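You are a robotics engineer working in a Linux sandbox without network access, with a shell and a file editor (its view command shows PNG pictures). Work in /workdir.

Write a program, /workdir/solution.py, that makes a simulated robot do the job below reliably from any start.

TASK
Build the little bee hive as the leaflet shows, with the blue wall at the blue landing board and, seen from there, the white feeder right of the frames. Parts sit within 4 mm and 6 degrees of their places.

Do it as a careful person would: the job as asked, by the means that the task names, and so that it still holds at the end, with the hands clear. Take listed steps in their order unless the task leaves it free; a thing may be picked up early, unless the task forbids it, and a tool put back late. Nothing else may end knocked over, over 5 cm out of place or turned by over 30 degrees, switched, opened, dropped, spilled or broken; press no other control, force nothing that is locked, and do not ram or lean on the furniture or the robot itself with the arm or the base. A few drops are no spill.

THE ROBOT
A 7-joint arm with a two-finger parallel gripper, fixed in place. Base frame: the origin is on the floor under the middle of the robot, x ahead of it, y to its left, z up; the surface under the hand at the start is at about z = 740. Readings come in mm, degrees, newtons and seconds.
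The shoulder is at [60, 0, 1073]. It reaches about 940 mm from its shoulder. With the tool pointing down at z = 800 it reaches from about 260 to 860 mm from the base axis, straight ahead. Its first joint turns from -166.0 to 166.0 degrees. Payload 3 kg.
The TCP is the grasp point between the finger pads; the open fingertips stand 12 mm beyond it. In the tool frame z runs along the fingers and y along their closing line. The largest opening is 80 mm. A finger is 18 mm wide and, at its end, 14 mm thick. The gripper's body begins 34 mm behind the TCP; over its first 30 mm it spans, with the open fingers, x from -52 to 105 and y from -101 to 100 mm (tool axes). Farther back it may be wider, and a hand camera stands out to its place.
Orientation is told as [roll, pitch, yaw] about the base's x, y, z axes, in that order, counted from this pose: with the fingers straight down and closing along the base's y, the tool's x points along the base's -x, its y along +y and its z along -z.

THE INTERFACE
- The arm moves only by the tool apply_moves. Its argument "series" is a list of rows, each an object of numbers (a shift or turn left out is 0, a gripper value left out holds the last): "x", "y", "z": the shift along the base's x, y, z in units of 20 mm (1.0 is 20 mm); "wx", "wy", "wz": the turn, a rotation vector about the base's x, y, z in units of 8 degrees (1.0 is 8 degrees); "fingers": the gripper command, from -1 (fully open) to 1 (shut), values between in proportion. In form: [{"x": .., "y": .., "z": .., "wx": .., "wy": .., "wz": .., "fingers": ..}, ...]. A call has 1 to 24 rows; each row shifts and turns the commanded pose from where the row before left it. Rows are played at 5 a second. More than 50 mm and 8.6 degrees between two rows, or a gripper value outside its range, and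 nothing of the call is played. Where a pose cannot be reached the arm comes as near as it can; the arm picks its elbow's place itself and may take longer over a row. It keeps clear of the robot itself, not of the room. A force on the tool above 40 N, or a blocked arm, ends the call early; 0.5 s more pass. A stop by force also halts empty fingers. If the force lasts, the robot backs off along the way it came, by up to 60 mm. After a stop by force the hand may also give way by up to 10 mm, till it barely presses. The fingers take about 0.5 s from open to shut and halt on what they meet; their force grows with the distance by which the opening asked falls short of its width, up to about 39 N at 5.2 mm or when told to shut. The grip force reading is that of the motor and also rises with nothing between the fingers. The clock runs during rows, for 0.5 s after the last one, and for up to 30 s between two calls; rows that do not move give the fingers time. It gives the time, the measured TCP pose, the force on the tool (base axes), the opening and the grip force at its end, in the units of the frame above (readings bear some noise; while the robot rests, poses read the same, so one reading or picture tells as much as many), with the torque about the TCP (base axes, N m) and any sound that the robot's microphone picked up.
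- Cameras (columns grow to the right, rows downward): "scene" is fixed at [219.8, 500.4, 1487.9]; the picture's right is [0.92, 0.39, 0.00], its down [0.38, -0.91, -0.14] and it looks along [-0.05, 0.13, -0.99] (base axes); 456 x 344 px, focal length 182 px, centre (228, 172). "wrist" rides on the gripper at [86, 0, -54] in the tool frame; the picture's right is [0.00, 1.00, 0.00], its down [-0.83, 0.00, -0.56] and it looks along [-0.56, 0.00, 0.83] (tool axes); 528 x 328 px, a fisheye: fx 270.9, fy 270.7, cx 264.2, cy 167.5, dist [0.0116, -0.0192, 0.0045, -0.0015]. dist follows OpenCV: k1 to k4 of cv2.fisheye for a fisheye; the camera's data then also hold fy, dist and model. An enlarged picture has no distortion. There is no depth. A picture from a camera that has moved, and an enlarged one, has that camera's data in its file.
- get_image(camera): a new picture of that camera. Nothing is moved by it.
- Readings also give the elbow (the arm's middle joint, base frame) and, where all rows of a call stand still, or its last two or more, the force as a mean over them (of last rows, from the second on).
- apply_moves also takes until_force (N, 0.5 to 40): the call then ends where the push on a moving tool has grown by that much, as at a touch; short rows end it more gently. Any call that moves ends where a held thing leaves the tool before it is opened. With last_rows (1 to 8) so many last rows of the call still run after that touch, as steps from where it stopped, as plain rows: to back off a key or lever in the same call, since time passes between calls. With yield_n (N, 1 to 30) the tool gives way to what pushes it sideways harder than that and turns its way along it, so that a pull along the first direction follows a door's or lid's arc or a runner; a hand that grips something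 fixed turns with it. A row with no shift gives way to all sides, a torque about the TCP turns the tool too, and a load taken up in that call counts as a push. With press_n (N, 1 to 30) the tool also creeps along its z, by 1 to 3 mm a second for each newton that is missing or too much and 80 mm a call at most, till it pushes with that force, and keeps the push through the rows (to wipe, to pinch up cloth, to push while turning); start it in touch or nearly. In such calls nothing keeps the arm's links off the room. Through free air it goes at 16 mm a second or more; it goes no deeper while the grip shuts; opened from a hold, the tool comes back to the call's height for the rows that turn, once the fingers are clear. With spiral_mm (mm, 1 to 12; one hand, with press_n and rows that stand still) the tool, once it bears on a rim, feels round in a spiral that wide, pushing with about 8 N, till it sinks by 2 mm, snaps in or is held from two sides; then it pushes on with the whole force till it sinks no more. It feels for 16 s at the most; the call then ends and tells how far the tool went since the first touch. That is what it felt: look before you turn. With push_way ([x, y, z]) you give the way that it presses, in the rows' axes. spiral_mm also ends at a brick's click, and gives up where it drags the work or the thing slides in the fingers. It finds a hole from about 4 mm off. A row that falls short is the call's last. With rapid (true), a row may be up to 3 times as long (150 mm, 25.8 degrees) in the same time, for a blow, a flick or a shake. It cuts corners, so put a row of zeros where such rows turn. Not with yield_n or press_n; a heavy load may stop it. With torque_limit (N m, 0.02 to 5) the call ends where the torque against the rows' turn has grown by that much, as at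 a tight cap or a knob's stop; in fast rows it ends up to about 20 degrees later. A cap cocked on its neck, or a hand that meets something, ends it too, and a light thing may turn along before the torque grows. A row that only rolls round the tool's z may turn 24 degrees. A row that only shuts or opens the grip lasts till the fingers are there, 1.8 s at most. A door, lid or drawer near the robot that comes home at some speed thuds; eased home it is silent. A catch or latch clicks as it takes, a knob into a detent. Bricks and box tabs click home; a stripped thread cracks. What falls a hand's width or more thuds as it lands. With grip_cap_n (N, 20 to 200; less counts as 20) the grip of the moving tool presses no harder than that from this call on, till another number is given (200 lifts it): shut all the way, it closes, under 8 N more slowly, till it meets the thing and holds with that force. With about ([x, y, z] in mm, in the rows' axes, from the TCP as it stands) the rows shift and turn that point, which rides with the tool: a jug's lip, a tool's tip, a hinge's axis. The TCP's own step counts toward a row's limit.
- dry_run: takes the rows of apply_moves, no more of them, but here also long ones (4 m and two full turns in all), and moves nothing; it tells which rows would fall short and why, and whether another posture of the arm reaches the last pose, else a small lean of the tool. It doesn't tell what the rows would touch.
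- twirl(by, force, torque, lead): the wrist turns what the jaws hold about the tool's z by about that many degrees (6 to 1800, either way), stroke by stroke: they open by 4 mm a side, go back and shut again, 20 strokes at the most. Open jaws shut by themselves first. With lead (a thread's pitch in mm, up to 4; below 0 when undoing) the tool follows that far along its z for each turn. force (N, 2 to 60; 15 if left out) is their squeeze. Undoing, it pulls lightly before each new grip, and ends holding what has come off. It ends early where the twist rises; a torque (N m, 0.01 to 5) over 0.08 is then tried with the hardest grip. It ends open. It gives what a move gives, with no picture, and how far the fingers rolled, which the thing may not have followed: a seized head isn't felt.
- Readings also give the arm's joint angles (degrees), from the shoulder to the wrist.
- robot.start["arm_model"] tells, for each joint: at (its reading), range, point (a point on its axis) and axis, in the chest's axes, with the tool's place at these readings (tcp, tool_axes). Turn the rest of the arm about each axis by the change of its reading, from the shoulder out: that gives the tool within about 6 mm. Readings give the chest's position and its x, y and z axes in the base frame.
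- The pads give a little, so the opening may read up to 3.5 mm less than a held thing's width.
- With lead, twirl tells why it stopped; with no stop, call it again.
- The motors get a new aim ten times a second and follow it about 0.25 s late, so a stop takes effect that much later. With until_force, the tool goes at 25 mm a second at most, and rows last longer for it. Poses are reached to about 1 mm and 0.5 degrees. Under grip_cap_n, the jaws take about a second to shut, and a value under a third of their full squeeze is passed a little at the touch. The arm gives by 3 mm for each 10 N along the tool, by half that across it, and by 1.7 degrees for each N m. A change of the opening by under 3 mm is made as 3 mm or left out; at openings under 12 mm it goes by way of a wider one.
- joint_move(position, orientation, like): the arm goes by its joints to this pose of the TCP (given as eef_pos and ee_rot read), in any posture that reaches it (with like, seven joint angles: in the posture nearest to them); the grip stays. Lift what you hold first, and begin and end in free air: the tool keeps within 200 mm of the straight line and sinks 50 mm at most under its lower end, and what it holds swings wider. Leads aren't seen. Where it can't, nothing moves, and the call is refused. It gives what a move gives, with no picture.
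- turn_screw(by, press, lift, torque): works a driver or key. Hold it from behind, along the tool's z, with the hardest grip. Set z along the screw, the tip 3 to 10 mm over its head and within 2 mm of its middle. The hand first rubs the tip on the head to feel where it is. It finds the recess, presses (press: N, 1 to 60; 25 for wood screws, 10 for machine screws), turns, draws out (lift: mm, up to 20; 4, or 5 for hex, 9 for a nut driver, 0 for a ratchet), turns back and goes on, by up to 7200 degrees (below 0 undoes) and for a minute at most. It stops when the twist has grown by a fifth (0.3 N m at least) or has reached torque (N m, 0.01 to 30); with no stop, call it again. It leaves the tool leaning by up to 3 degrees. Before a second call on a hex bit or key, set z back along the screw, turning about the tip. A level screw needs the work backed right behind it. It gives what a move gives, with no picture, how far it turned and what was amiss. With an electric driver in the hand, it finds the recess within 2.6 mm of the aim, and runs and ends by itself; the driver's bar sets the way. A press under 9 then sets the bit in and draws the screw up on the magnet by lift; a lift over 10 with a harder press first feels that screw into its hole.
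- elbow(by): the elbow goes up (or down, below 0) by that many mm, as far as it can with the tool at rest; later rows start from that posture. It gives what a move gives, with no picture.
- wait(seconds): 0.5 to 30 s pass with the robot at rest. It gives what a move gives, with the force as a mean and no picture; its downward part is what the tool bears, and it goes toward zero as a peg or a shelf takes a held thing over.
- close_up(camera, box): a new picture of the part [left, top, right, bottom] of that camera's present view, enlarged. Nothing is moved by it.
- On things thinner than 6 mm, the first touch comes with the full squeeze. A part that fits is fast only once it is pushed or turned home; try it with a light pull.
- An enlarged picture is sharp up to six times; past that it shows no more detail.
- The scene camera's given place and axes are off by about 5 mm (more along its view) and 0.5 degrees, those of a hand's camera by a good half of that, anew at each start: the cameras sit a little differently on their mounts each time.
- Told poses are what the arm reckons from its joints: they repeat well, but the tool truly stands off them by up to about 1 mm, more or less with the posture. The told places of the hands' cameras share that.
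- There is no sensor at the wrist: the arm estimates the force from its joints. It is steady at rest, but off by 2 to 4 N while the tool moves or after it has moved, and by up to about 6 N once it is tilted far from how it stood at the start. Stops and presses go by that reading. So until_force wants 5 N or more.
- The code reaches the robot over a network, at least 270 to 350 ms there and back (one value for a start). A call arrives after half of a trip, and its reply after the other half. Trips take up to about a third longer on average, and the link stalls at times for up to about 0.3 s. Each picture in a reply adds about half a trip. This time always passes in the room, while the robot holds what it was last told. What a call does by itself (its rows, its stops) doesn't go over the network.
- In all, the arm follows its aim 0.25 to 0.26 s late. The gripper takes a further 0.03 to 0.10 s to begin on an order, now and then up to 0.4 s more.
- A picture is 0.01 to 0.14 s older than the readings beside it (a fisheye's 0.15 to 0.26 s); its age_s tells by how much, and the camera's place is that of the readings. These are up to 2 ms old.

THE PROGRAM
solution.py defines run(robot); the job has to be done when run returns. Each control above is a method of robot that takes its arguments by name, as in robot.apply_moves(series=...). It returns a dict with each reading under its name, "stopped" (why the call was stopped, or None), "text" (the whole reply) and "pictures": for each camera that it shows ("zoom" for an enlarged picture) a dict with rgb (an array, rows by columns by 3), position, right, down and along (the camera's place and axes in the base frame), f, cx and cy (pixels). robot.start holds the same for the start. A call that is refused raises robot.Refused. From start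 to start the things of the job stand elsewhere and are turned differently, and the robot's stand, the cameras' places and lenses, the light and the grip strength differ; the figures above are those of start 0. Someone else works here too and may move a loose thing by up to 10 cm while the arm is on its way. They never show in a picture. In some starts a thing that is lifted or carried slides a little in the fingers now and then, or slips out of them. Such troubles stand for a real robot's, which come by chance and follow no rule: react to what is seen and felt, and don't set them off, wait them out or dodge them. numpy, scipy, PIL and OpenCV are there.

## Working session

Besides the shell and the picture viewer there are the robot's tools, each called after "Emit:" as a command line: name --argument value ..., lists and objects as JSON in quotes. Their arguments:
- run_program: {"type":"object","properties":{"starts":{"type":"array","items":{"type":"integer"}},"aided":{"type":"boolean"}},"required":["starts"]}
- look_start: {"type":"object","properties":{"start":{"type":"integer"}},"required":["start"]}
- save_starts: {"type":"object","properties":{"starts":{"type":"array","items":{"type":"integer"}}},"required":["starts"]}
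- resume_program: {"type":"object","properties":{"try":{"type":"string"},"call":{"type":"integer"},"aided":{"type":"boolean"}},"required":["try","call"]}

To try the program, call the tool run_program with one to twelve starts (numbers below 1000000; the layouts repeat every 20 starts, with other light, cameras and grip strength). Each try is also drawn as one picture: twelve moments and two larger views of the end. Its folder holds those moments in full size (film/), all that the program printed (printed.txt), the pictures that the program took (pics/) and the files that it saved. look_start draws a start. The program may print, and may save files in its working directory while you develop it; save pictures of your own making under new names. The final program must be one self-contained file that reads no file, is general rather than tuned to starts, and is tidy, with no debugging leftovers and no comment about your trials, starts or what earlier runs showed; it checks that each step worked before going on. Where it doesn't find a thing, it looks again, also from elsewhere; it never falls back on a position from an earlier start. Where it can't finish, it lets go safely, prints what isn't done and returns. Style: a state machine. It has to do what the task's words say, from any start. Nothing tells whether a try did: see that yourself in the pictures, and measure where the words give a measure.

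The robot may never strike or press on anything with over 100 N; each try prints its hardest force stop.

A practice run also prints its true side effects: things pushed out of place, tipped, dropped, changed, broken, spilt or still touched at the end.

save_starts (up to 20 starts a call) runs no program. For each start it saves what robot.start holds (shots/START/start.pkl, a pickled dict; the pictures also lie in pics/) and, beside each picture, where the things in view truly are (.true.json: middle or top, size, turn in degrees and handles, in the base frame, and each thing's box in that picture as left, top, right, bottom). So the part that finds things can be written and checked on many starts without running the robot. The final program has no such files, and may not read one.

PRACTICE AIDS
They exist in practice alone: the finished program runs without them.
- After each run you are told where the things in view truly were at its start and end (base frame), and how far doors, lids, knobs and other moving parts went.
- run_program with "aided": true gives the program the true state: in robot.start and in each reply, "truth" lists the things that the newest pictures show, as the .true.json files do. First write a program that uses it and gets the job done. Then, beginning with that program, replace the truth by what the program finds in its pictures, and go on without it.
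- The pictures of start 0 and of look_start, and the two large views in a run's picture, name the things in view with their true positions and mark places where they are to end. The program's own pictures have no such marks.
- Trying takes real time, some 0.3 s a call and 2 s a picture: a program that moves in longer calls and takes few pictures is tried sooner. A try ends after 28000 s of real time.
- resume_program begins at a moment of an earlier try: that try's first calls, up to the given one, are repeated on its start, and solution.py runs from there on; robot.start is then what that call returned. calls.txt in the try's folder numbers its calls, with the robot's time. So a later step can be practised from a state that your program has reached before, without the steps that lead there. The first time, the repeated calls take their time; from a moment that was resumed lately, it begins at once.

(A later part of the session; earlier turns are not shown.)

```bash
cd /workdir && cat src/g_plan.py src/h_bench.py
```

```text
# ---------------------------------------------------------------- the leaflet's steps, and ways to do them

# A grip is the hand's pose in the part's frame. A step's seats are poses on the floor board, and the part goes
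# in along `way` by `depth`. Handles are grips that only serve to move a part about. Its lies are the angles
# of roll at which it may be set on the table, the most useful first.
Grip = namedtuple("Grip", "cost hand width")
Step = namedtuple("Step", "kind grips seats depth way handles lies", defaults=[-UP, [], ()])
Route = namedtuple("Route", "cost path joints")
Pick = namedtuple("Pick", "cost grip opening route")
Place = namedtuple("Place", "cost goal drop route")
Plan = namedtuple("Plan", "purpose pick place")
BUILD, SET_DOWN, SLIDE, DRAG = "build", "set down", "slide", "drag"
STEEPEST = 66.0    # the most that the hand is leaned


def grips(shape, width, places, yaws, pitches, backs=(0,)):
    """Grips at (cost, x, y, z) places, or so far back from them, with the hand's body clear of the part."""
    every = [Grip(cost + abs(pitch) / 25 + back / 10, pose(x, y, z, yaw, pitch) @ pose(z=back), width)
             for (cost, x, y, z), yaw, pitch, back in itertools.product(places, yaws, pitches, backs)]
    return sorted((g for g in every if clearance([(HAND, g.hand)], [(shape, np.eye(4))], 5) > 3), key=lambda g: g.cost)


def both_ways(x, y, z, yaw):
    return [pose(x, y, z, yaw), pose(x, y, z, yaw + 180)]


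def leaflet_steps():
    leans, steep = (0, 15, -15, 28, -28), (45, -45, 57, -57, 35, -35)
    halves, across, quarters = (0, 180), (90, -90), (0, 90, 180, 270)

    def post(x, y, yaw):
        return Step(POST_KIND, grips(POST, 26, [(0, 0, 0, 92)], quarters, leans)
                    + grips(POST, 26, [(1, 0, 0, 88), (2, 0, 0, 60)], quarters, steep, [6]),
                    [pose(x, y, BOARD, yaw)], 18, handles=grips(POST, 26, [(0, 0, 0, 52)], quarters, across, [3]))

    def wall(kind, z, seats, teeth=(-18, 18, -54, 54)):
        places = [(abs(x) / 25 + up / 8, x, 0, z + up) for x in (0, -30, 30) for up in (0, 5)]
        by_tooth = grips(kind.shape, 15.4, [(abs(x) / 25, x, 0, 92) for x in teeth], across, (45, -45), [17])
        return Step(kind, grips(kind.shape, 9, places, halves, (0, 15, -15, 30, 40, 50)), seats, WALL_HEIGHT,
                    handles=by_tooth)

    def hanging(kind, width, x, lies=()):
        places = [(0, 0, 0, -6), (1, 0, 0, 3), (1.5, 0, 0, 5), (4, -35, 0, 0), (4, 35, 0, 0)]
        return Step(kind, grips(kind.shape, width, places, halves, leans), both_ways(x, MIDDLE, RIM - 0.6, 90), 92,
                    lies=lies)

    block = [(0, 0, -16.5, 18)]
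    block_handles = (grips(BLOCK, 56, [(0, 0, -4, 17)], across, leans) + grips(BLOCK, 12, [(1, 0, -6, 26)], halves, leans)
                     + grips(BLOCK, 56, [(2, 0, -5, 12)], across, range(-180, 180, 15), (7, 14)))
    plug_handles = (grips(PLUG, 32, [(0, 0, 0, 27)], range(0, 360, 15), (40, 52, -40))
                    + grips(PLUG, 32, [(0, 0, 0, 23)], across, steep + across, [3])
                    + grips(PLUG, 23, [(0, 0, 0, 2)], across, (135, -135), [1]))
    ridge = [(abs(x) / 20, x, 0, 85.5) for x in (0, -15, 15)]
    askew = [Grip(0, pose(x, -3 * side, 89.5, roll=20 * side) @ pose(yaw=yaw, pitch=pitch), 25) for pitch, x, side, yaw
             in itertools.product((0, 12, -12, 24, -24), (-50, 50, -85, 85, -115, 115), (-1, 1), halves)]
    return [
        post(-SIDE, BACK, 90), post(SIDE, BACK, 0), post(SIDE, FRONT, 270), post(-SIDE, FRONT, 180),
        wall(BACK_KIND, 86, both_ways(0, BACK, BOARD, 0)),
        *(wall(END_KIND, 94, both_ways(x, MIDDLE, BOARD, 90), teeth=()) for x in (-SIDE, SIDE)),
        wall(BLUE_KIND, 86, both_ways(0, FRONT, BOARD, 0)),
        Step(BLOCK_KIND, grips(BLOCK, 56, block, [-90], (30, 38, 46)) + grips(BLOCK, 56, block, [90], [-39]),
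             [pose(0, FRONT - 4.5, BOARD)], 11, np.array([0.0, 1.0, 0.0]), block_handles, (0, 90, 180)),
        *(hanging(FRAME_KIND, 20, x) for x in NOTCHES[:4]),
        hanging(FEEDER_KIND, 26, NOTCHES[4], [0]),
        Step(CROWN_KIND, grips(CROWN, 42, [(0, 0, 0, 21.5)], range(0, 360, 30), (0, -10, -20)),
             both_ways(0, MIDDLE, RIM, 0), 0, lies=[0]),
        Step(PLUG_KIND, grips(PLUG, 32, [(0, 0, 0, 30)], range(0, 360, 15), leans),
             [pose(0, MIDDLE, RIM + CROWN_TOP - PLUG_STEM, yaw) for yaw in quarters], PLUG_STEM,
             handles=plug_handles, lies=(0, 90)),
        Step(ROOF_KIND, grips(ROOF, 22, ridge, halves, leans), both_ways(0, MIDDLE, ROOF_SEAT, 0), 25,
             handles=askew, lies=[0]),
    ]


def racks(found):
    """The racks, as (shape, pose), from the (kind, pose) of the parts that stand in them."""
    def racked(*kinds):
        return [T for kind, T in found if kind in kinds and abs(T[2, 3] - kind.rests[0][2, 3]) < 3 and tilt_of(T) < 5]

    out = []
    for poses, half_x, half_y in ((racked(POST_KIND), 21, 21), (racked(END_KIND, BACK_KIND, BLUE_KIND), 47, 26)):
        if poses:
            corners = np.vstack([apply(T, slab(half_x, half_y, 0, 1)) for T in poses])[:, :2]
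            corners = np.vstack([np.insert(corners, 2, z, axis=1) for z in (TABLE, TABLE + BOARD)])
            out.append((Shape([corners], step=8.0), np.eye(4)))
    hanging = racked(FRAME_KIND, FEEDER_KIND)
    if hanging:
        across = [apply(inv(hanging[0]), T[:3, 3])[1] for T in hanging]
        spares = range(1 + (len(hanging) < 5))
        boards = [end + side * (26.5 + 47 * spare) for end, side in ((min(across), -1), (max(across), 1))
                  for spare in spares]
        solids = [box(-68, 68, y - 5.5, y + 5.5, -101, -LUG) for y in boards]
        solids += [box(57 * side, 68 * side, min(boards), max(boards), -25, -LUG) for side in (-1, 1)]
        out.append((Shape(solids, step=5.0), hanging[0]))
    return out


class Planner:
    """Chooses grips and straight ways among the things on the table."""

    def __init__(self, kinematics, parts, fixtures, skyline):
        self.kinematics, self.parts, self.skyline = kinematics, parts, skyline
        self.things = [TABLE_TOP, *parts, *fixtures]

    def room(self, hand, gap, load=()):
        return clearance(outfit(hand, gap, load), self.things, 12.0)

    def fits(self, hand, gap, margin):
        """Whether the fingers have this margin at a pose, and the hand's body a wider one."""
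        return (clearance(fingers(hand, gap), self.things, 5.0) >= margin
                and clearance([(HAND, hand)], self.things, 10.0) >= 6)

    def opening(self, hand, width, spares=(18, 10, 6), margin=1.5):
        """The widest opening around a part of this width for which there is room, or None."""
        return next((width + spare for spare in spares if self.fits(hand, width + spare, margin)), None)

    def route(self, start, gap, load=()):
        """A way from the poses in start straight up, and on to where the hand and its load can travel."""
        hand = start[-1]
        rise = self.skyline - heights(outfit(hand, gap, load))[0]
        outward = (hand[:3, 3] - self.kinematics.shoulder) * [1, 1, 0]
        radius = np.linalg.norm(outward)
        top = shifted(hand, (np.clip(radius, 370, 660) / radius - 1) * outward + max(rise + 60, 90) * UP)
        for lift in (max(rise + 15, 60), 90, 45):
            clear = shifted(hand, lift * UP)
            cost, joints = self.kinematics.follow([*start, between(hand, clear, 0.33), between(hand, clear, 0.67),
                                                   clear, between(clear, top, 0.5), top])
            if cost < 7 and all(self.room(between(clear, top, k), gap, load) >= 10 for k in np.linspace(0, 1, 6)):
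                return Route(cost + max(tilt_of(hand) - 46, 0) / 8, [*start, clear, top], joints[-1])
        return None

    def pick(self, step, grip, T):
        """The way to take a part at pose T with this grip, or None."""
        hand = T @ grip.hand
        opening = tilt_of(hand) < STEEPEST and self.opening(hand, grip.width)
        route = opening and self.route([hand], opening, [(step.kind.shape, inv(grip.hand))])
        return Pick(grip.cost + route.cost + (grip.width + 18 - opening) / 8, grip, opening, route) if route else None

    def place(self, step, width, held, goals):
        """The easiest way to bring a held part to one of the goals, or None. It may be let go a little above it."""
        places = []
        for goal in goals:
            hand = goal @ inv(held)
            drops = range(22 if step.kind in (FRAME_KIND, FEEDER_KIND) and goal[2, 3] > TABLE + 95 else 1)
            drop = next((h for h in drops if tilt_of(hand) < STEEPEST and self.fits(shifted(hand, h * UP), width, 0.8)),
                        None)
            if drop is not None:
                start = [shifted(hand, drop * UP)]
                if step.way[2] == 0:
                    start.append(shifted(hand, -32 * goal[:3, :3] @ step.way + 12 * UP))
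                route = self.fits(start[-1], width, 0.8) and self.route(start, width, [(step.kind.shape, held)])
                if route:
                    places.append(Place(route.cost + drop / 4, goal, drop, route))
        return min(places, key=lambda place: place.cost, default=None)

    def plan(self, step, T, seats, banned=()):
        """The easiest way to take the part at pose T and bring it to one of the seats, or None."""
        best, least = None, np.inf
        for grip in step.grips:
            if least <= grip.cost + 0.15:
                break
            pick = not any(grip is g for g in banned) and self.pick(step, grip, T)
            place = pick and self.place(step, grip.width, inv(grip.hand), seats)
            if place and pick.cost + place.cost < least:
                best, least = Plan(BUILD, pick, place), pick.cost + place.cost
        return best

    def set_down(self, step, T, seats, goals, banned=()):
        """A plan to move the part at pose T to the first of the goals at which it is better off, or None."""
        def rank(U):
            return next((k for k, lie in enumerate(step.lies or [0]) if abs(tilt_of(U) - lie) < 20), 9)

        picks = [self.pick(step, grip, T) for grip in step.grips + step.handles if not any(grip is g for g in banned)]
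        picks = sorted(filter(None, picks), key=lambda pick: pick.cost)
        for goal in goals if picks else ():
            if rank(goal) > rank(T) or clearance([(step.kind.shape, goal)], self.parts, 3.0) < 3:
                continue
            for pick in [pick for pick in picks if tilt_of(goal @ pick.grip.hand) < STEEPEST][:8]:
                place = self.place(step._replace(way=-UP), pick.grip.width, inv(pick.grip.hand), [goal])
                if place:
                    if rank(goal) < rank(T) or self.plan(step, goal, seats):
                        return Plan(SET_DOWN, pick, place)
                    break
        return None

    def shove(self, purpose, grip, opening, hands, goal):
        """The plan that moves the hand, with a part under it, through these poses, or None."""
        if all(self.fits(hand, opening, 1.5) for hand in hands):
            there, away = self.route(hands[::-1], opening), self.route(hands, opening)
            if there and away:
                return Plan(purpose, Pick(there.cost, grip, opening, there._replace(path=there.path[-3:])),
                            Place(away.cost, goal, 0, away))
        return None

    def slide(self, step, T, seats, ground, banned=()):
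        """A plan to slide the part at pose T over the ground to where it is easy to take, or None."""
        shape = step.kind.shape
        easy = step._replace(grips=[grip for grip in step.grips if tilt_of(T @ grip.hand) < 50][:8])
        handles = [(grip, self.opening(T @ grip.hand, grip.width)) for grip in step.handles
                   if not any(grip is g for g in banned) and len(self.kinematics.solutions(T @ grip.hand))]
        handles = [(grip, opening) for grip, opening in handles if opening and tilt_of(T @ grip.hand) < 55][:60]
        shifts = np.vstack([[0, 0, 0], *(ring(radius, 0, 12) for radius in (45, 90, 135, 180))])
        moves = [(x, y, turn) for x, y, _ in shifts for turn in (range(-150, 151, 30) if step.kind.period else [0])
                 if not (x or y) or ground.distance(T[None, :3, 3] + [x, y, 0])[0] < -shape.radius / 3]
        for move in sorted(moves, key=lambda m: np.hypot(*m[:2]) + abs(m[2]) * shape.radius / 50) if handles else ():
            way = [slid(T, k * np.array(move)) for k in np.linspace(0, 1, 8)]
            if (any(clearance([(shape, U)], self.things[1:], 10.0) < min(k + 1, 8) for k, U in enumerate(way[1:]))
                    or not any(self.fits(way[-1] @ g.hand, g.width + 22, 2.0) for g in easy.grips)):
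                continue
            then = self.plan(easy, way[-1], seats)
            for grip, opening in handles if then and then.pick.route.cost < 2.5 else ():
                plan = self.shove(SLIDE, grip, opening, [U @ grip.hand for U in way], way[-1])
                if plan:
                    return plan
        return None

    def drag(self, step, T):
        """A plan to drag a hemmed-in part at pose T aside, under the shut fingers, or None."""
        shape = step.kind.shape
        plumb = apply(T, shape.centre) + np.outer(np.arange(100, -100, -0.5), UP)
        top = plumb[np.argmax(shape.distance(apply(inv(T), plumb)) < 0)]
        level = np.argsort(np.abs(T[2, :3]))[0]
        heading = np.degrees(np.arctan2(T[1, level], T[0, level]))
        tight = clearance([(shape, T)], self.things[1:], 2.0) - 1
        for radius, direction in itertools.product((15, 30, 50, 80), range(0, 360, 45)):
            shifts = np.outer(np.linspace(0, radius, 6), pose(yaw=heading + direction)[:3, 0])
            goal = shifted(T, shifts[-1])
            if (any(clearance([(shape, shifted(T, shift))], self.things[1:], 2.0) < tight for shift in shifts)
                    or not any(self.fits(goal @ g.hand, g.width + 14, 1.5) and self.pick(step, g, goal)
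                               for g in step.grips + step.handles if tilt_of(goal @ g.hand) < 50)):
                continue
            for pitch, turn in itertools.product((0, 25, -25), range(0, 360, 45)):
                hand = pose(*top, heading + turn, pitch) @ pose(-9 * np.sign(pitch), 0, 12)
                plan = self.shove(DRAG, Grip(0, inv(T) @ hand, 0), 0, [shifted(hand, shift) for shift in shifts], goal)
                if plan:
                    return plan
        return None


# ---------------------------------------------------------------- what is known of the table

def on_table(shape, T):
    """Pose T made exact if the shape rests on the table there, or else None."""
    normals = ConvexHull(shape.corners).equations[:, :3] @ T[:3, :3].T
    axis = np.cross(normals[normals[:, 2].argmin()], -UP)
    if np.linalg.norm(axis) > 0.07 or abs(heights([(shape, T)])[0] - TABLE) > 3.5:
        return None
    U = nudged(shape, T, np.r_[0, 0, 0, np.degrees(axis[::-1])])
    return shifted(U, (TABLE - heights([(shape, U)])[0]) * UP)


class Part:
    """A part that is not built in yet. A fallen one is taken before others of its kind."""

    def __init__(self, kind, T, fallen=False):
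        self.kind, self.T, self.fallen = kind, T, fallen
        self.banned = []


class Bench:
    """The floor board with what is built on it, the loose parts and their racks."""

    def __init__(self):
        self.floor = None
        self.built = [(FLOOR, np.eye(4))]
        self.hive = FLOOR
        self.loose, self.racks, self.homes = [], [], []
        self.ground = None

    def of(self, kind):
        return [part for part in self.loose if part.kind is kind]

    def others(self, but=None):
        return [(part.kind.shape, part.T) for part in self.loose if part is not but]

    def things(self, but=None):
        if self.floor is None:
            return []
        return [(shape, self.floor @ T) for shape, T in self.built] + self.others(but)

    def skyline(self, but=None):
        return max([TABLE + RIM] + [heights([thing])[1] for thing in self.things(but)])

    def hidden(self, eye, points):
        """The share of the points that the hive hides from the eye."""
        if self.floor is None:
            return 0.0
        return self.hive.hides(apply(inv(self.floor), eye), apply(inv(self.floor), points)).mean()

    def planner(self, kinematics, but=None):
        return Planner(kinematics, self.things(but), self.racks, self.skyline(but))

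    def add(self, shape, T):
        self.built.append((shape, T))
        self.hive = merged(self.built)

    def take_stock(self):
        """Notes the racks, and the ground that is known to be table as things stand on it."""
        self.homes = [(part.kind, part.T) for part in self.loose]
        self.racks = racks(self.homes)
        corners = np.vstack([apply(T, shape.corners) for shape, T in self.things()])[:, :2]
        self.ground = Shape([np.vstack([np.insert(corners, 2, z, axis=1) for z in (0, 2 * TABLE)])], step=500)

    def sight_hive(self, views, span=0):
        """Fits the hive to pictures, searching within span if that is given. Returns the pose and its support."""
        hiding, starts = self.others(), [self.floor]
        if span:
            ticks = np.arange(-span, span + 1, 5.0)
            poses = [slid(self.floor, [0, 0, yaw]) for yaw in range(-45, 46, 3)]
            starts += sweep(views, self.hive, poses, lattice(ticks, ticks, [0]), 5.0, hiding, keep=5)
        fits = [slid(T, adjust(lambda x: [(view, self.hive, slid(T, x)) for view in views],
                               [3, 3, 1], (8, 5, 3, 2), hiding)[0]) for T in starts]
        return max(((T, support(views, self.hive, T, hiding)) for T in fits), key=lambda fit: fit[1])

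    def shows_hive(self, views):
        return sum(len(view.edges(self.hive, self.floor, self.others())[0]) for view in views) > 60

    def sight_part(self, views, kind, T, but=None):
        """Fits a part near pose T to pictures. Returns the pose and the belief in it."""
        def best(starts):
            fits = [refine(views, kind, start, things, (9, 6, 4, 3, 2)) for start in starts]
            return max(((U, belief(views, kind, U, things)) for U in fits), key=lambda fit: fit[1], default=(T, 0))

        things = self.things(but)
        near = best(T @ pose(yaw=turn) for turn in range(0, 360, 90 if kind is POST_KIND else 360))
        if near[1] > 0.72:
            return near
        ticks = np.arange(-15, 16, 1.5)
        poses = [slid(near[0], [0, 0, turn * 90 / kind.shape.radius]) for turn in range(-4, 5)]
        far = best(sweep(views, kind.shape, poses, lattice(ticks, ticks, [0]), 1.5, things, keep=4))
        return far if far[1] > near[1] + 0.1 else near

    def confirms(self, views, part, T):
        """How well the pictures confirm a known part at pose T. In a shadow its edges alone may do so."""
        things = self.things(part)
        return max(belief(views, part.kind, T, things), support(views, part.kind.shape, T, things) - 0.22)

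    def seek(self, views, part, centre, span):
        """The likeliest pose of a lost part, as (belief, pose): as it was, standing elsewhere, or lying anyhow."""
        kind, things = part.kind, self.things(part)
        guesses = [part.T @ pose(yaw=turn) for turn in range(0, 360, 90 if kind is POST_KIND else 360)]
        guesses += [T for _, T in locate(views, kind, centre, span, things, 2)]
        fits = [refine(views, kind, T, things, (6, 4, 3, 2), 3, 3) for T in guesses]
        rated = [(belief(views, kind, T, things), T) for T in fits]
        if max(rating for rating, _ in rated) < 0.62:
            rated.append(hunt(views, kind, centre, span, things))
        rating, T = max(rated, key=lambda r: r[0])
        if kind is END_KIND and T[2, 2] < 0:
            T = T @ pose(z=WALL_HEIGHT, roll=180)
        if not kind.period:
            T = T @ pose(yaw=np.degrees(np.arctan2(-T[2, 0], T[2, 1])))
        flat = on_table(kind.shape, T)
        return rating, T if flat is None else refine(views, kind, flat, things, (3, 2))

    def review(self, views, but):
        """Fits the other loose parts anew, as far as the pictures show them."""
        for part in self.loose:
            if part is not but and any(len(view.edges(part.kind.shape, part.T)[0]) > 30 for view in views):
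                T, rating = self.sight_part(views, part.kind, part.T, part)
                if rating > 0.55:
                    part.T = T

    def berths(self, part, lies):
        """Poses at which a part may be set down: where one of its kind stood, or in the open in one of its lies."""
        kind = part.kind
        poses = [home @ pose(yaw=turn) for other, home in self.homes if other is kind
                 for turn in range(0, 360, 180 if kind.period == 180 else 90)]
        places = lattice(range(-700, 701, 30), range(-700, 701, 30), [TABLE + 10])
        places = places[self.ground.distance(places) < -kind.shape.radius]
        room = np.min([shape.distance(apply(inv(T), places)) for shape, T in self.things(part) + self.racks], axis=0)
        worth = (np.minimum(room - kind.shape.radius, 70) - np.abs(np.linalg.norm(places[:, :2], axis=1) - 520) / 8
                 - np.linalg.norm(places - part.T[:3, 3], axis=1) / 20)
        places = [places[k] for k in np.argsort(-worth)[:16:3] if room[k] > kind.shape.radius]
        for lie, (x, y, _), yaw in itertools.product(lies, places, range(0, 360, 45)):
            T = pose(x, y, 0, yaw, roll=lie)
            poses.append(shifted(T, (TABLE - heights([(kind.shape, T)])[0]) * UP))
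        return poses
```

```bash
cd /workdir && sed -n 1,310p src/i_build.py
```

```text
# ---------------------------------------------------------------- the state machine

HIGH = TABLE + 285.0                     # the hand stays above this over parts of the table that it does not know
HINT, THERE, SURE = 0.25, 0.38, 0.5      # beliefs: worth a closer look, still in its place, settled
STANCES = [(0, 20), (-65, 4), (65, 4), (0, 52), (0, -5), (0, 32), (-50, 20), (50, 20), (0, 8), (0, 44),
           (180, 20), (180, 4), (0, -18), (-50, 44), (50, 44), (180, 44), (0, 60)]     # turn and pitch of a look
HOPS = 1.7 * np.array([(0, 0), (1, 0), (-1, 0), (0, 1), (0, -1), (0, 0), (1, 1), (-1, -1), (-1, 1), (1, -1),
                       (0, 0), (2, 0), (-2, 0), (0, 2), (0, -2)])     # shifts of the aim after misses, five to a grip
WALLS = (END_KIND, BACK_KIND, BLUE_KIND)
PATIENCE = 6                             # troubles in one step before the work is given up


def note(*what):
    pass


class Builder:
    """Each state is a method that returns the next state."""

    def __init__(self, robot):
        self.robot, self.arm, self.bench = robot, Arm(robot), Bench()
        self.kinematics = self.arm.kinematics
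        self.todo = leaflet_steps()
        self.lookouts, self.close_ups = [], []
        self.part = self.plan = self.origin = self.aim = None
        self.held = self.looks = None    # the held part's pose in the hand: as it is taken to be, as last seen
        self.aside, self.share = None, 0.0    # the first picture of that look, and how well it fitted
        self.troubles, self.misses = 0, Counter()

    def run(self):
        state = self.find_floor
        while state:
            note("STATE", state.__name__)
            try:
                state = state()
            except (Trouble, self.robot.Refused) as trouble:
                print(f"{self.step.kind.name}: {trouble}")
                self.troubles += 1
                state = self.recover if self.troubles < PATIENCE + 3 else self.give_up

    @property
    def step(self):
        return self.todo[0]

    @property
    def load(self):
        return [] if self.held is None else [(self.part.kind.shape, self.held)]

    @property
    def seats(self):
        return [self.bench.floor @ seat for seat in self.step.seats]

    @property
    def goal(self):
        """Where the held part is to go; a seat moves with the floor board."""
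        planned = self.plan.place.goal
        if self.plan.purpose != BUILD:
            return planned
        return min(self.seats, key=lambda seat: np.linalg.norm(turn_between(seat, planned)))

    @property
    def sideways(self):
        return self.plan.purpose == BUILD and self.step.way[2] == 0

    # ---- getting about

    def lack(self, level):
        return level - heights(outfit(self.arm.hand, self.arm.gap, self.load))[0]

    def rise(self, level):
        """Lifts the hand and its load to the level: straight up, and where the arm cannot do so, by its joints."""
        arm = self.arm
        if self.lack(level) > 6:
            arm.play(arm.rows(arm.hand, shifted(arm.hand, self.lack(level) * UP), 30.0, 7.0))
        for share in (0, 0.2, 0.4):
            if self.lack(level) > 40:
                outward = arm.hand[:3, 3] * [1, 1, 0]
                target = shifted(arm.hand, self.lack(level) * UP + share * (520 * unit(outward) - outward))
                postures = [q for q in self.kinematics.solutions(target) if np.abs(q - arm.joints).max() < 40]
                if postures:
                    note("unbend", share, arm.joints)
                    arm.jump(target, min(postures, key=lambda q: np.abs(q - arm.joints).max() / 10 + self.kinematics.cost(q)))

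    def travel(self, target, joints):
        """Goes over the things on the table to a pose that is above them all, and tells whether it got there."""
        shift, turn = self.arm.off(target)
        skyline = self.bench.skyline(self.part)
        if (self.lack(skyline) < 0 and shift < 150 and turn < 20 and np.abs(joints - self.arm.joints).max() < 40
                and self.arm.can_follow([target])):
            self.arm.follow([target])
            return True
        self.rise(skyline + 55)
        self.check_hold()
        if self.lack(skyline) > 0:
            raise Trouble("the arm does not get clear of the table")
        return self.arm.cross(target, joints, self.load)

    def go_to(self, hand):
        """Travels to a pose if that is easy to reach, and tells whether it did."""
        cost, joints = self.kinematics.follow([hand])
        return cost < 3 and self.travel(hand, joints[0])

    def looks_at(self, point, radius=None):
        """Pictures of a place from high up, each from another side, enlarged to the radius if one is given."""
        azimuth, level = self.kinematics.azimuth(point), max(HIGH, self.bench.skyline() + 60)
        around, stands, taken = point + ring(12, 0, 8), [], []
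        for turn, pitch in STANCES:
            hands = (self.arm.viewpoint(point, distance, azimuth + turn, pitch) for distance in range(250, 990, 15))
            stands.append(next(T for T in hands if heights(outfit(T, 80))[0] > level))
        for hand in sorted(stands, key=lambda T: self.bench.hidden((T @ self.arm.camera)[:3, 3], around) > 0.6):
            along = (hand @ self.arm.camera)[:3, 2]
            if all(along @ other < 0.945 for other in taken) and self.go_to(hand):
                taken.append(along)
                yield self.arm.shoot(radius and point + ring(radius, 0, 8))

    def pictures(self, point, count, radius=None):
        return list(itertools.islice(self.looks_at(point, radius), count))

    def spot(self, azimuth, radius):
        return apply(pose(*self.kinematics.shoulder[:2], TABLE, azimuth), [radius, 0, 0])

    # ---- getting to know the table

    def find_floor(self):
        self.arm.open_to(80)
        scene = [View(self.robot.get_image(camera="scene")["pictures"]["scene"])] * (self.troubles < 2)
        for views in itertools.chain([scene], (self.pictures(self.spot(a, 560), 1) for a in (60, 20, -20, -60, 100, -100))):
            for rating, T in locate(views, FLOOR_KIND, self.kinematics.shoulder, 900):
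                note("floor", rating, T[:2, 3])
                if rating > THERE:
                    self.bench.floor = T
                    return self.calibrate
        raise Trouble("the floor board is not to be seen")

    def calibrate(self):
        """Looks at the floor board from several sides, which tells how the camera sits on the hand."""
        centre = apply(self.bench.floor, BOARD * UP)
        azimuth = self.kinematics.azimuth(centre)
        radius = np.linalg.norm((centre - self.kinematics.shoulder)[:2]) + 75
        self.lookouts = [self.arm.shoot() for turn in (34, -28, 0)
                         if self.go_to(self.arm.viewpoint(self.spot(azimuth + turn, radius), 490, azimuth + turn, 18))]
        found = locate(self.lookouts[-1:], FLOOR_KIND, centre, 250)
        if not found or found[0][0] < HINT:
            raise Trouble("the floor board is not where it seemed to be")
        floor = found[0][1]
        near = [self.arm.shoot(apply(floor, 1.1 * FLOOR.corners))
                for turn, pitch, distance in ((-80, 5, 330), (0, 34, 300), (80, 5, 330), (0, 0, 300))
                if self.go_to(self.arm.viewpoint(apply(floor, BOARD * UP), distance, azimuth + turn, pitch))]
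        mount, sag, floor = calibrate(self.lookouts + near, floor)
        beliefs = [belief([view], FLOOR_KIND, floor) for view in near]
        note("cal", found[0][0], mount[:3, 3], sag, beliefs, floor[:2, 3], yaw_of(floor))
        if len(near) < 2 or min(beliefs) < SURE:
            raise Trouble("the pictures of the floor board do not agree")
        self.arm.mount, self.arm.sag, self.bench.floor = mount, sag, floor
        return self.survey

    def survey(self):
        for kind, count in KIT.items():
            if len(self.bench.of(kind)) < count:
                self.find(kind, count)
        self.bench.take_stock()
        self.lookouts, self.troubles = [], 0
        return self.choose

    def places(self):
        """Places on the table around the floor board."""
        azimuth = self.kinematics.azimuth(self.bench.floor[:3, 3])
        return [self.spot(azimuth + turn, radius) for turn, radius in
                ((25, 360), (-15, 400), (-25, 780), (25, 720), (0, 700), (55, 500), (-50, 560))]

    def sights(self):
        """Sets of pictures to search: those at hand, then new ones from more and more places."""
        yield self.lookouts
        yield from (views for _, views in self.close_ups[::-1])
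        yield from (self.pictures(place, 1) for place in self.places())

    def find(self, kind, count):
        """Searches until count parts of the kind are known that stand as they should, and tells whether they are."""
        bench, doubted = self.bench, []
        for views in self.sights():
            missing = count - len(bench.of(kind))
            for rating, T in locate(views, kind, bench.floor[:3, 3], 680, bench.things(), missing + 1):
                if rating > HINT and not any(alike(kind, T, U, 8) for U in doubted):
                    doubted.append(T)
                    note("hint", kind.name, rating, T[:2, 3])
                    self.examine(kind, T)
                    if len(bench.of(kind)) >= count:
                        return True
        return False

    def examine(self, kind, T):
        """Looks closer, from two sides, at what may be a part, and notes it if it is one."""
        bench, centre = self.bench, apply(T, kind.shape.centre)
        at_hand = [views for point, views in self.close_ups
                   if np.linalg.norm((point - centre)[:2]) + kind.shape.radius < 165]
        for views in at_hand[-1:] + [None]:
            if views is None:
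                views = self.pictures(centre, 2, max(kind.shape.radius + 30, 130))
                self.close_ups.append((centre, views))
            if len(views) < 2:
                continue
            fits = [bench.sight_part(views, kind, T)]
            if fits[0][1] < 0.65:
                fits += [bench.sight_part(views, kind, guess)
                         for _, guess in locate(views, kind, centre, kind.shape.radius + 20, bench.things())]
            U, rating = max(fits, key=lambda fit: fit[1])
            note("examined", kind.name, rating, U[:3, 3], yaw_of(U))
            if rating > SURE and not overlaps(kind.shape, U, bench.things()):
                return bench.loose.append(Part(kind, U))

    # ---- taking a part

    def choose(self):
        """Picks the part for the next step, and plans how to move it."""
        step, bench = self.step, self.bench
        self.part, self.close_ups = None, []
        if self.troubles >= PATIENCE:
            return self.give_up
        if not bench.of(step.kind) and not self.find(step.kind, 1):
            raise Trouble("it is not to be seen")
        for fallen, method in itertools.product((True, False), (self.direct_plan, self.indirect_plan)):
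            plans = [(method(part), part) for part in bench.of(step.kind) if part.fallen == fallen]
            if any(plan for plan, _ in plans):
                self.plan, self.part = min((p for p in plans if p[0]), key=lambda p: p[0].pick.cost + p[0].place.cost)
                note("plan", step.kind.name, self.plan.purpose, self.plan.pick.cost, self.plan.place.cost, self.plan.pick.grip.hand[:3, 3], tilt_of(self.plan.pick.grip.hand), self.plan.place.drop)
                return self.approach
        self.part = max(bench.of(step.kind), key=lambda part: part.fallen)
        self.troubles += 1
        raise Trouble("there is no way to move it")

    def direct_plan(self, part):
        return self.bench.planner(self.kinematics, part).plan(self.step, part.T, self.seats, part.banned)

    def indirect_plan(self, part):
        """A plan that first brings the part to where it can be taken better."""
        step, bench, planner = self.step, self.bench, self.bench.planner(self.kinematics, part)
        flat = on_table(part.kind.shape, part.T) is not None
        return (flat and planner.slide(step, part.T, self.seats, bench.ground, part.banned)
                or planner.set_down(step, part.T, self.seats, bench.berths(part, step.lies), part.banned)
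                or planner.drag(step, part.T))

    def still_there(self):
        """Fits the part to a new picture. Returns how far it is from where it was taken to be, or None."""
        part = self.part
        view = self.arm.shoot(apply(part.T, part.kind.shape.centre) + ring(part.kind.shape.radius + 20, 0, 8))
        if len(view.edges(part.kind.shape, part.T, self.bench.things(part))[0]) < 30:
            return 0.0
        T = self.bench.sight_part([view], part.kind, part.T, part)[0]
        rating = self.bench.confirms([view], part, T)
        note("there", rating, apply(inv(part.T), T[:3, 3]), yaw_of(inv(part.T) @ T))
        if rating < THERE:
            return None
        way, part.T = separation(part.kind.shape, T, part.T), T
        return way

    def approach(self):
        """Goes above the part and then near it, checking each time that it is still where it was."""
        arm, part, pick = self.arm, self.part, self.plan.pick
        hand, clear, top = pick.route.path
        if arm.gap < 70:
            arm.open_to(80)
        onward = self.plan.place.route.path[1:] if self.plan.purpose in (SLIDE, DRAG) else []
        if not (self.travel(top, pick.route.joints) and arm.can_follow([clear, hand, *onward])):
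            part.banned.append(pick.grip)
            self.troubles += 0.5
            note("banned")
            return self.choose
        for near in (False, True):
            between_pads = unit(UP - hand[2, 1] * hand[:3, 1])
            arm.follow([shifted(part.T @ pick.grip.hand, 45 * between_pads) if near else clear])
            way = self.still_there()
            if way is None or way > 5:
                print(f"{part.kind.name}: it has moved")
                self.troubles += 0.5
                arm.follow([clear, top])
                return self.search if way is None else self.choose
        return self.drag if self.plan.purpose == DRAG else self.grasp

    def grasp(self):
        arm, part, pick = self.arm, self.part, self.plan.pick
        hand = part.T @ pick.grip.hand
        arm.open_to(pick.opening)
        met = arm.glide(hand, 5.0, until_force=10)
        if not met:
            arm.settle(hand)
            arm.open_to(0)
        note("gap", met, arm.gap, arm.off(hand), arm.reading["ft_force"])
        if met or abs(arm.gap - pick.grip.width) > 4:
            print(f"{part.kind.name}: the fingers did not get hold of it")
            self.troubles += 1
            arm.open_to(pick.opening)
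            arm.follow(pick.route.path[1:], 15.0)
            return self.search
        self.held = self.looks = inv(pick.grip.hand)
        self.origin = part.T
        return self.slide if self.plan.purpose == SLIDE else self.lift

    def slide(self):
        path = self.plan.place.route.path
        self.arm.follow(path[1:-2], 12.0)
        T = self.arm.hand @ self.held
        self.part.T = slid(self.origin, [*(T - self.origin)[:2, 3], yaw_of(T @ inv(self.origin))])
        self.arm.open_to(self.plan.pick.opening)
        self.held = None
        self.arm.follow(path[-2:])
        self.part.banned = []
        return self.choose
```

```bash
cd /workdir && sed -n 310,610p src/i_build.py; cat devtail.py mk.sh rs.py snap.py x_drop.py nt.sh ed.py
```

```text
    def drag(self):
        """Presses the shut fingers on the part and draws it along."""
        arm, path = self.arm, self.plan.place.route.path
        shift = path[-3][:3, 3] - path[0][:3, 3]
        arm.open_to(0)
        arm.glide(shifted(self.part.T @ self.plan.pick.grip.hand, -8 * UP), 2.5, until_force=9)
        arm.glide(shifted(arm.hand, shift - UP), 4.0)
        note("dragged", shift, arm.reading["ft_force"])
        arm.follow([shifted(arm.hand, 20 * UP), *path[-2:]], 20.0)
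        self.part.T = shifted(self.part.T, shift)
        return self.search

    # ---- bringing it to its place

    def holding(self):
        return abs(self.arm.gap - self.plan.pick.grip.width) < 5

    def check_hold(self):
        if self.held is not None and not self.holding():
            raise Trouble("it slipped out of the fingers")

    def lift(self):
        """Lifts the part. One that sticks in a sideways seat is drawn out first."""
        arm, step, seat = self.arm, self.step, self.seats[0]
        if step.way[2] == 0 and np.linalg.norm((self.part.T - seat)[:3, 3]) < step.depth + 8:
            arm.follow([shifted(arm.hand, -(step.depth + 4) * seat[:3, :3] @ step.way + 0.5 * UP)], 4.0)
        arm.follow([shifted(arm.hand, 20 * UP)], 7.0)
        arm.follow(self.plan.pick.route.path[1:], 25.0)
        self.check_hold()
        return self.carry

    def carry(self):
        arm, route = self.arm, self.plan.place.route
        self.part.T = arm.hand @ self.held
        if not (self.travel(route.path[-1], route.joints) and arm.can_follow(route.path[-2::-1])):
            self.part.banned.append(self.plan.pick.grip)
            raise Trouble("the arm cannot reach its place")
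        return self.align

    def sight_held(self, view):
        """Fits the held part to a picture, and tells whether it has moved in the fingers since the last look.

        A slide is made up for if it is more than the camera's error. An end wall shows too little to tell its slide.
        """
        shape, plain = self.part.kind.shape, self.part.kind is not END_KIND
        self.check_hold()
        looks, share = fit_in_hand(view.in_hand(self.aside), shape, self.looks, -view.hand[2, :3], search=plain)
        moved = share < self.share - 0.18 or (plain and separation(shape, self.looks, looks) > 5)
        foot = shape.corners[:, 2].min() * UP
        shift = apply(inv(self.held) @ looks, foot) - foot
        turn = np.linalg.norm(turn_between(self.held, looks))
        beside = [0, looks[1, 3] - self.held[1, 3], 0]
        note("held", share, shift, turn, moved)
        self.share = share
        if share > 0.5:
            self.looks = looks if plain else shifted(self.held, beside)
        if share > 0.5 and plain:
            if np.linalg.norm(shift[:2]) > 3.5 or turn * shape.radius > 210:
                self.held = shifted(looks, np.negative(beside))
            elif abs(shift[2]) > 3.5:
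                self.held = self.held @ pose(z=shift[2])
        self.part.T = view.hand @ self.held
        return moved

    def sight_hive(self, views):
        """Fits the hive to the pictures, as far as they show it, and tells how far it has moved."""
        bench, before = self.bench, self.bench.floor
        if not bench.shows_hive(views):
            return 0.0
        for span in (0, 125):
            floor, rating = bench.sight_hive(views, span)
            note("hive", span, rating, (inv(before) @ floor)[:2, 3], yaw_of(inv(before) @ floor))
            way = separation(FLOOR, before, floor)
            if rating > (THERE if way < 4 else SURE):
                bench.floor = floor
                return way
        raise Trouble("the hive is not where it was")

    def align(self):
        """Brings the part to just before its goal, by what two pictures show of both."""
        arm, building, path = self.arm, self.plan.purpose == BUILD, self.plan.place.route.path
        arm.follow([path[-2], shifted(path[-2], path[-2][:3, :2] @ [8, 6] * [1, 1, 0])])
        self.aside = arm.shoot()
        if building and self.sight_hive([self.aside]) > 10:
            return self.reroute
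        near = shifted(self.goal @ inv(self.held),
                       path[1][:3, 3] - path[0][:3, 3] if self.sideways else (self.step.depth + 25) * UP)
        arm.follow([shifted(near, max(path[-2][2, 3] - near[2, 3] - 20, 0) * UP), near], 20.0)
        view = arm.shoot()
        self.sight_held(view)
        if building and self.sight_hive([view]) > 10:
            return self.reroute
        return self.set_before if self.sideways else self.enter

    def reroute(self):
        """Plans the way anew, as the hive has been moved."""
        print("The hive has moved.")
        planner = self.bench.planner(self.kinematics, self.part)
        place = planner.place(self.step, self.plan.pick.grip.width, self.held, self.seats)
        if not place:
            raise Trouble("its place is out of reach with this grip")
        self.plan = self.plan._replace(place=place)
        self.rise(planner.skyline + 55)
        return self.carry

    def stray(self):
        """How far the aim is put off because the held part's foot is seen beside the place it is taken to have.

        A post's peg is in plain view, so its line of sight counts in full.
        """
        hand, shape = self.arm.hand, self.part.kind.shape
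        eye = (hand @ self.arm.camera @ self.arm.mount)[:3, 3]
        taken, seen = (apply(hand @ T, shape.corners[:, 2].min() * UP) - eye for T in (self.held, self.looks))
        plain = shape is POST and tilt_of(hand) < 30
        stray = seen * taken[2] / seen[2] - taken if plain else 0.6 * (seen - taken) * [1, 1, 0]
        note("stray", stray)
        return np.clip(stray, -3, 3)

    def set_before(self):
        """Sets the block down on the floor board, before the entrance."""
        arm, step, seat = self.arm, self.step, self.goal
        T = shifted(seat, seat[:3, :2] @ (HOPS[self.misses[BUILD] % 3] - (step.depth + 4) * step.way[:2]))
        hand = shifted(T @ inv(self.held), -self.stray())
        arm.settle(shifted(hand, 9 * UP))
        arm.glide(shifted(hand, -4 * UP), 1.0, until_force=5)
        note("set", arm.hand[2, 3] - hand[2, 3])
        self.check_hold()
        arm.open_to(self.plan.pick.grip.width + 10)
        self.part.T, self.held = T, None
        self.misses[BUILD] += 1
        return self.push_in

    def push_in(self):
        """Pushes the block home with the fingertips."""
        arm, step, seat = self.arm, self.step, self.goal
        hand, way = seat @ self.plan.pick.grip.hand, seat[:3, :3] @ step.way
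        tips = np.vstack([apply(T, shape.solids[0]) for shape, T in fingers(hand, 0)])
        tips = tips[tips[:, 2] < heights([(step.kind.shape, seat)])[1]]
        home = shifted(hand, ((apply(seat, step.kind.shape.corners) @ way).min() - (tips @ way).max()) * way)
        start = shifted(home, -(step.depth + 10) * way)
        arm.follow([start], 10.0)
        arm.open_to(24)
        arm.settle(start)
        arm.glide(shifted(home, 2.5 * way), 2.0, until_force=8)
        note("pushed", (home[:3, 3] - arm.hand[:3, 3]) @ way, bool(arm.reading["stopped"]), arm.reading["ft_force"])
        arm.follow([shifted(home, -8 * way), shifted(start, 50 * UP)], 15.0)
        arm.open_to(80)
        return self.verify

    def enter(self):
        """Feels the part into the mouth of its seat, after each miss a little to another side."""
        arm, step, goal, drop = self.arm, self.step, self.goal, self.plan.place.drop
        hop = HOPS[self.misses[self.plan.purpose] % len(HOPS)]
        self.aim = shifted(goal @ inv(self.held), goal[:3, :2] @ hop * [1, 1, 0] + drop * UP - self.stray())
        depth = step.depth - drop
        arm.settle(shifted(self.aim, (depth + 24) * UP))
        stopped = depth > 12 and arm.glide(shifted(self.aim, (depth - 9) * UP), 2.5, until_force=7)
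        note("entry", hop, stopped, arm.hand[2, 3] - self.aim[2, 3], arm.reading["ft_force"], arm.reading["torque"])
        stopped = stopped and arm.hand[2, 3] - self.aim[2, 3] > depth - 2
        self.check_hold()
        swung = step.kind in WALLS and self.sight_held(arm.shoot())
        return self.miss if stopped or swung else self.lower

    def lower(self):
        """Lowers the part till it bears on its seat."""
        arm, aim = self.arm, self.aim
        arm.glide(shifted(aim, 4 * UP), 4.0, until_force=12)
        note("slide", bool(arm.reading["stopped"]), arm.hand[2, 3] - aim[2, 3], arm.reading["ft_force"], arm.reading["torque"])
        stopped = arm.glide(shifted(aim, -(0 if self.plan.place.drop else 12) * UP), 1.0, until_force=7)
        note("seat", stopped, arm.hand[2, 3] - aim[2, 3], arm.reading["ft_force"], arm.reading["torque"])
        self.check_hold()
        return self.miss if arm.hand[2, 3] - aim[2, 3] > max(self.step.depth / 3, 10) else self.release

    def miss(self):
        """Lifts a part that did not go in. After five misses it is put back, or let go if that was being done."""
        purpose = self.plan.purpose
        self.misses[purpose] += 1
        last = self.misses[purpose] % 5 == 0
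        if last and purpose != BUILD:
            return self.release
        self.arm.follow([shifted(self.aim, (self.step.depth + 25) * UP)], 10.0)
        if last:
            raise Trouble("it does not go in")
        return self.align

    def release(self):
        arm, part, width, path = self.arm, self.part, self.plan.pick.grip.width, self.plan.place.route.path
        planner = self.bench.planner(self.kinematics, part)
        astray = separation(part.kind.shape, arm.hand @ self.held, self.goal) > 12
        arm.open_to(planner.opening(arm.hand, width, (20, 14, 9, 6), 0.7) or width + 3.5)
        part.T, self.held = self.goal, None
        arm.follow([shifted(arm.hand, 20 * UP)], 10.0)
        arm.follow([shifted(arm.hand, (path[-2][2, 3] - arm.hand[2, 3]) * UP)], 25.0)
        arm.open_to(80)
        return self.verify if self.plan.purpose == BUILD else self.search if astray else self.choose

    # ---- checking it

    def seated(self, T):
        """The seat in which a part at pose T sits, or None."""
        kind = self.step.kind
        for seat in self.seats:
            D = inv(seat) @ T
            turn = np.linalg.norm(turn_between(seat, T)) if kind.period else tilt_of(D)
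            if np.linalg.norm(apply(D, kind.shape.centre) - kind.shape.centre) < 3.2 and turn < 4.5:
                return seat
        return None

    def verify(self):
        """Checks in a picture that the part sits in its seat."""
        bench, part = self.bench, self.part
        views = [self.arm.shoot()]
        self.sight_hive(views)
        part.T = self.goal
        turns = range(0, 360, 90 if part.kind is POST_KIND else 360)
        fits = [refine(views, part.kind, part.T @ pose(yaw=turn), bench.things(part), lift=1.5) for turn in turns]
        rating, T = max(((bench.confirms(views, part, T), T) for T in fits), key=lambda fit: fit[0])
        note("verify", bench.shows_hive(views), rating, (inv(part.T) @ T)[:3, 3], yaw_of(inv(part.T) @ T))
        if bench.shows_hive(views) and rating > SURE and self.seated(T) is not None:
            return self.advance
        return self.search

    def advance(self):
        bench, part = self.bench, self.part
        bench.loose.remove(part)
        bench.add(part.kind.shape, inv(bench.floor) @ part.T)
        self.part, self.troubles, self.misses = None, 0, Counter()
        self.todo.pop(0)
        return self.choose if self.todo else self.finish

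    # ---- when things go wrong

    def recover(self):
        bench = self.bench
        if bench.ground is None:
            return self.find_floor if self.troubles < PATIENCE else self.give_up
        if self.held is not None and self.holding():
            if self.plan.purpose != SLIDE:
                return self.put_back
            self.arm.open_to(self.plan.pick.opening)
        if self.held is not None:
            self.part.T, self.held = self.arm.hand @ self.held, None
            note("dropped from", self.part.T[:3, 3], "rest", self.origin[:3, 3])
        self.rise(bench.skyline(self.part) + 55)
        return self.search if self.part else self.choose

    def put_back(self):
        """Takes the held part back to where it came from, to be taken anew."""
        self.plan = Plan(SET_DOWN, self.plan.pick, Place(0, self.origin, 0, self.plan.pick.route))
        self.rise(self.bench.skyline(self.part) + 55)
        return self.carry

    def search(self):
        """Looks from several sides for the part, which may lie anyhow, and at what stands around it."""
        bench, part = self.bench, self.part
        last = np.r_[apply(part.T, part.kind.shape.centre)[:2], TABLE + 50]
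        self.arm.open_to(80)
        for place, radius in [(last, 170), (last, 300), *((place + 40 * UP, 220) for place in self.places())]:
            views = self.pictures(place, 4, radius)
            rating, T = bench.seek(views, part, place, radius + 40)
            note("seek", rating, *([] if T is None else [T[:3, 3], yaw_of(T), tilt_of(T)]))
            if rating > SURE:
                break
        else:
            bench.loose.remove(part)
            self.part = None
            raise Trouble("it is not to be seen")
        part.T = T
        self.sight_hive(views)
        seat = self.seated(T)
        if seat is not None:
            part.T = seat
            return self.advance
        part.fallen = True
        bench.review(views, part)
        self.troubles += 0.5
        return self.choose

    # ---- ends

    def finish(self):
        self.rise(self.bench.skyline() + 80)
        print("The hive is built.")

    def give_up(self):
        """Sets down what is held, clears the hand and tells what is left to do."""
        if self.held is not None:
            self.arm.glide(shifted(self.arm.hand, -300 * UP), 5.0, until_force=8)
        self.arm.open_to(self.arm.gap + 12)
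        self.held = None
        self.rise(self.bench.skyline() + 80)
        print("Not done:", ", ".join(step.kind.name for step in self.todo))


def run(robot):
    Builder(robot).run()


# ---- development wrapper
import pickle, time, traceback, os
NOTES, SHOTS, SNAPS = ['0 STATE start'], [], []
RESUME = None
def _fmt(w):
    if isinstance(w, (str, bool, np.bool_)) or w is None: return str(w)
    try: return np.array2string(np.round(np.array(w, float), 2), separator=',', suppress_small=True, max_line_width=300).replace(' ', '')
    except Exception: return str(w)
def _dump():
    open('notes.txt', 'w').write('\n'.join(NOTES) + '\n'); pickle.dump(SHOTS, open('shots.pkl', 'wb')); pickle.dump(SNAPS, open('snaps.pkl', 'wb'))
def note(*what):
    B = BUILDER
    NOTES.append(f"{B.arm.reading['t']:.0f} " + ' '.join(_fmt(w) for w in what))
    if what[:2] == ('STATE', 'choose'):
        SNAPS.append(dict(t=B.arm.reading['t'], start=START, left=len(B.todo), floor=B.bench.floor, mount=B.arm.mount, sag=B.arm.sag, opening=B.arm.opening,
                          loose=[(p.kind.name, p.T) for p in B.bench.loose], built=[T for _, T in B.bench.built],
                          homes=[(k.name, T) for k, T in B.bench.homes], ground=B.bench.ground.solids))
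_shoot = Arm.shoot
def _shoot2(self, points=None):
    v = _shoot(self, points); B = BUILDER
    SHOTS.append(dict(jpg=cv2.imencode('.png', v.rgb)[1], told=v.told, f=v.f, c=v.c, hand=v.hand, gap=self.gap, mount=self.mount, sag=self.sag, note=len(NOTES),
                      name=[n for n in NOTES if 'STATE' in n][-1].split()[-1], left=len(B.todo), floor=B.bench.floor, held=B.held, kind=B.part and B.part.kind.name,
                      part=None if B.part is None else B.part.T, loose=[(p.kind.name, p.T) for p in B.bench.loose], built=[T for _, T in B.bench.built]))
    NOTES.append(f'   shot {len(SHOTS)-1}')
    return v
Arm.shoot = _shoot2
_print = print
def print(*a):
    note('PRINT', *a); _print(*a)
def run(robot):
    global BUILDER, START
    t = time.process_time(); now = robot.start
    if RESUME:
        import base64, zlib
        s = pickle.loads(zlib.decompress(base64.b64decode(RESUME)))
        class Proxy:
            start = s['start']
            def __getattr__(self, n): return getattr(robot, n)
        B = BUILDER = Builder(Proxy()); START = s['start']
        if 'eef_pos' not in now: now = robot.wait(seconds=0.5)
        B.arm.reading, B.arm.mount, B.arm.opening, B.bench.floor = now, s['mount'], s['opening'], s['floor']
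        B.arm.sag = s.get('sag', 0.0)
        for T in s['built'][1:]: B.bench.add(B.todo.pop(0).kind.shape, T)
        kinds = {k.name: k for k in KIT}
        B.bench.loose = [Part(kinds[n], T) for n, T in s['loose']]
        B.bench.homes = [(kinds[n], T) for n, T in s.get('homes', s['loose'])]; B.bench.racks = racks(B.bench.homes); B.bench.ground = Shape(s['ground'], step=500)
        B.find_floor = B.choose
        if 'experiment' in globals(): B.run = lambda: experiment(B)
    else:
        START = {k: v for k, v in now.items() if k != 'pictures'}; START['pictures'] = {'wrist': dict(now['pictures']['wrist'])}
        START['pictures']['wrist']['rgb'] = np.zeros_like(now['pictures']['wrist']['rgb'])
        BUILDER = Builder(robot)
    try: BUILDER.run()
    except Exception: _print(traceback.format_exc()[-1500:])
    _print(f"t={BUILDER.arm.reading['t']:.0f} cpu={time.process_time()-t:.0f} shots={len(SHOTS)}")
    _dump()
#!/bin/bash
cd /workdir; cat src/*.py devtail.py > solution.py; python -c "import solution" && wc -l solution.py
# rs.py RUN left [nth] -> builds solution.py for a resume from the snapshot with so many steps left; prints the call number
import sys,glob,pickle,base64,zlib,re,subprocess
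d=sorted(glob.glob(f'/workdir/runs/{sys.argv[1]}*'))[0]
S=[s for s in pickle.load(open(d+'/snaps.pkl','rb')) if s['left']==int(sys.argv[2])]; s=S[int(sys.argv[3]) if len(sys.argv)>3 else 0]
subprocess.run(['./mk.sh'])
src=open('solution.py').read().replace('RESUME = None','RESUME = '+repr(base64.b64encode(zlib.compress(pickle.dumps(s))).decode()))
open('solution.py','w').write(src)
print(d,s['t'])
L=open(d+'/calls.txt').read().splitlines()
for l in L:
    m=re.findall(r'[\d.]+',l)
    if len(m)>1 and abs(float(m[1])-s['t'])<6: print(l[:100])
from sv import *
def snap(run,left,nth=0):
    s=[s for s in pickle.load(open(rundir(run)+'/snaps.pkl','rb')) if s['left']==left][nth]
    class R: start=s['start']; Refused=KeyError
    B=Builder(R()); B.arm.mount,B.arm.opening,B.bench.floor=s['mount'],s['opening'],s['floor']
    for T in s['built'][1:]: B.bench.add(B.todo.pop(0).kind.shape,T)
    B.bench.loose=[Part(KINDS[n],T) for n,T in s['loose']]
    B.bench.homes=[(KINDS[n],T) for n,T in s.get('homes',s['loose'])]; B.bench.racks=racks(B.bench.homes); B.bench.ground=Shape(s['ground'],step=500)
    return B


def experiment(B):
    rng = np.random.default_rng(SEED); steps = list(B.todo); arm = B.arm
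    note("STATE", "x")
    for kind in [POST_KIND, WALLS[rng.integers(3)], (FRAME_KIND, FRAME_KIND, FEEDER_KIND)[rng.integers(3)], BLOCK_KIND, PLUG_KIND]:
        if not B.bench.of(kind): continue
        step = next(s for s in steps if s.kind is kind); B.todo = steps[steps.index(step) if False else [s is step for s in steps].index(True):]
        parts = B.bench.of(kind); B.part = part = parts[rng.integers(len(parts))]; B.plan = B.direct_plan(part)
        if not B.plan: continue
        note("STATE", "approach")
        if B.approach() != B.grasp or B.grasp() != B.lift: continue
        hand, clear, top = B.plan.pick.route.path; k = rng.uniform(0.05, 0.9)
        arm.follow([shifted(arm.hand, 20 * UP)], 7.0); arm.follow([clear], 25.0)
        rows = [dict(r) for r in arm.rows(clear, top, 12.0, 7.0)]; rows[int(k * len(rows))]["fingers"] = 1 - (B.plan.pick.grip.width + 5) / 40
        arm.play(rows); arm.robot.wait(seconds=1.5); B.held = None
        part.T = between(clear, top, k) @ inv(B.plan.pick.grip.hand)
        note("STATE", "search"); arm.open_to(80)
        last = np.r_[apply(part.T, part.kind.shape.centre)[:2], TABLE + 60]
        views = B.pictures(last, 4, 170); t = time.process_time()
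        rating, T = B.bench.seek(views, part, last, 210)
        print(kind.name, round(k, 2), _fmt(rating), *([] if T is None else [_fmt(apply(T, kind.shape.centre)), _fmt(tilt_of(T))]), round(time.process_time() - t))
        if rating > 0.45: part.T = T
        else: B.bench.loose.remove(part)
        SHOTS[-1]['found'] = T; B.part = None
#!/bin/bash
# nt.sh run n  -> last n notes
grep -v "STATE\|hint" /workdir/runs/$1*/notes.txt | tr '\n' '~' | sed 's/~   shot \([0-9]*\)/ #\1/g' | tr '~' '\n' | tail -${2:-20} | head -${3:-1000} | cut -c1-150
def sub(p,a,b,cnt=1):
    p='/workdir/src/'+p; s=open(p).read(); assert a in s,(p,a[:60]); open(p,'w').write(s.replace(a,b,cnt))
def cut(p,a,b,new):
    p='/workdir/src/'+p; s=open(p).read(); i=s.index(a); j=s.index(b,i) if b else len(s); open(p,'w').write(s[:i]+new+s[j:])
```

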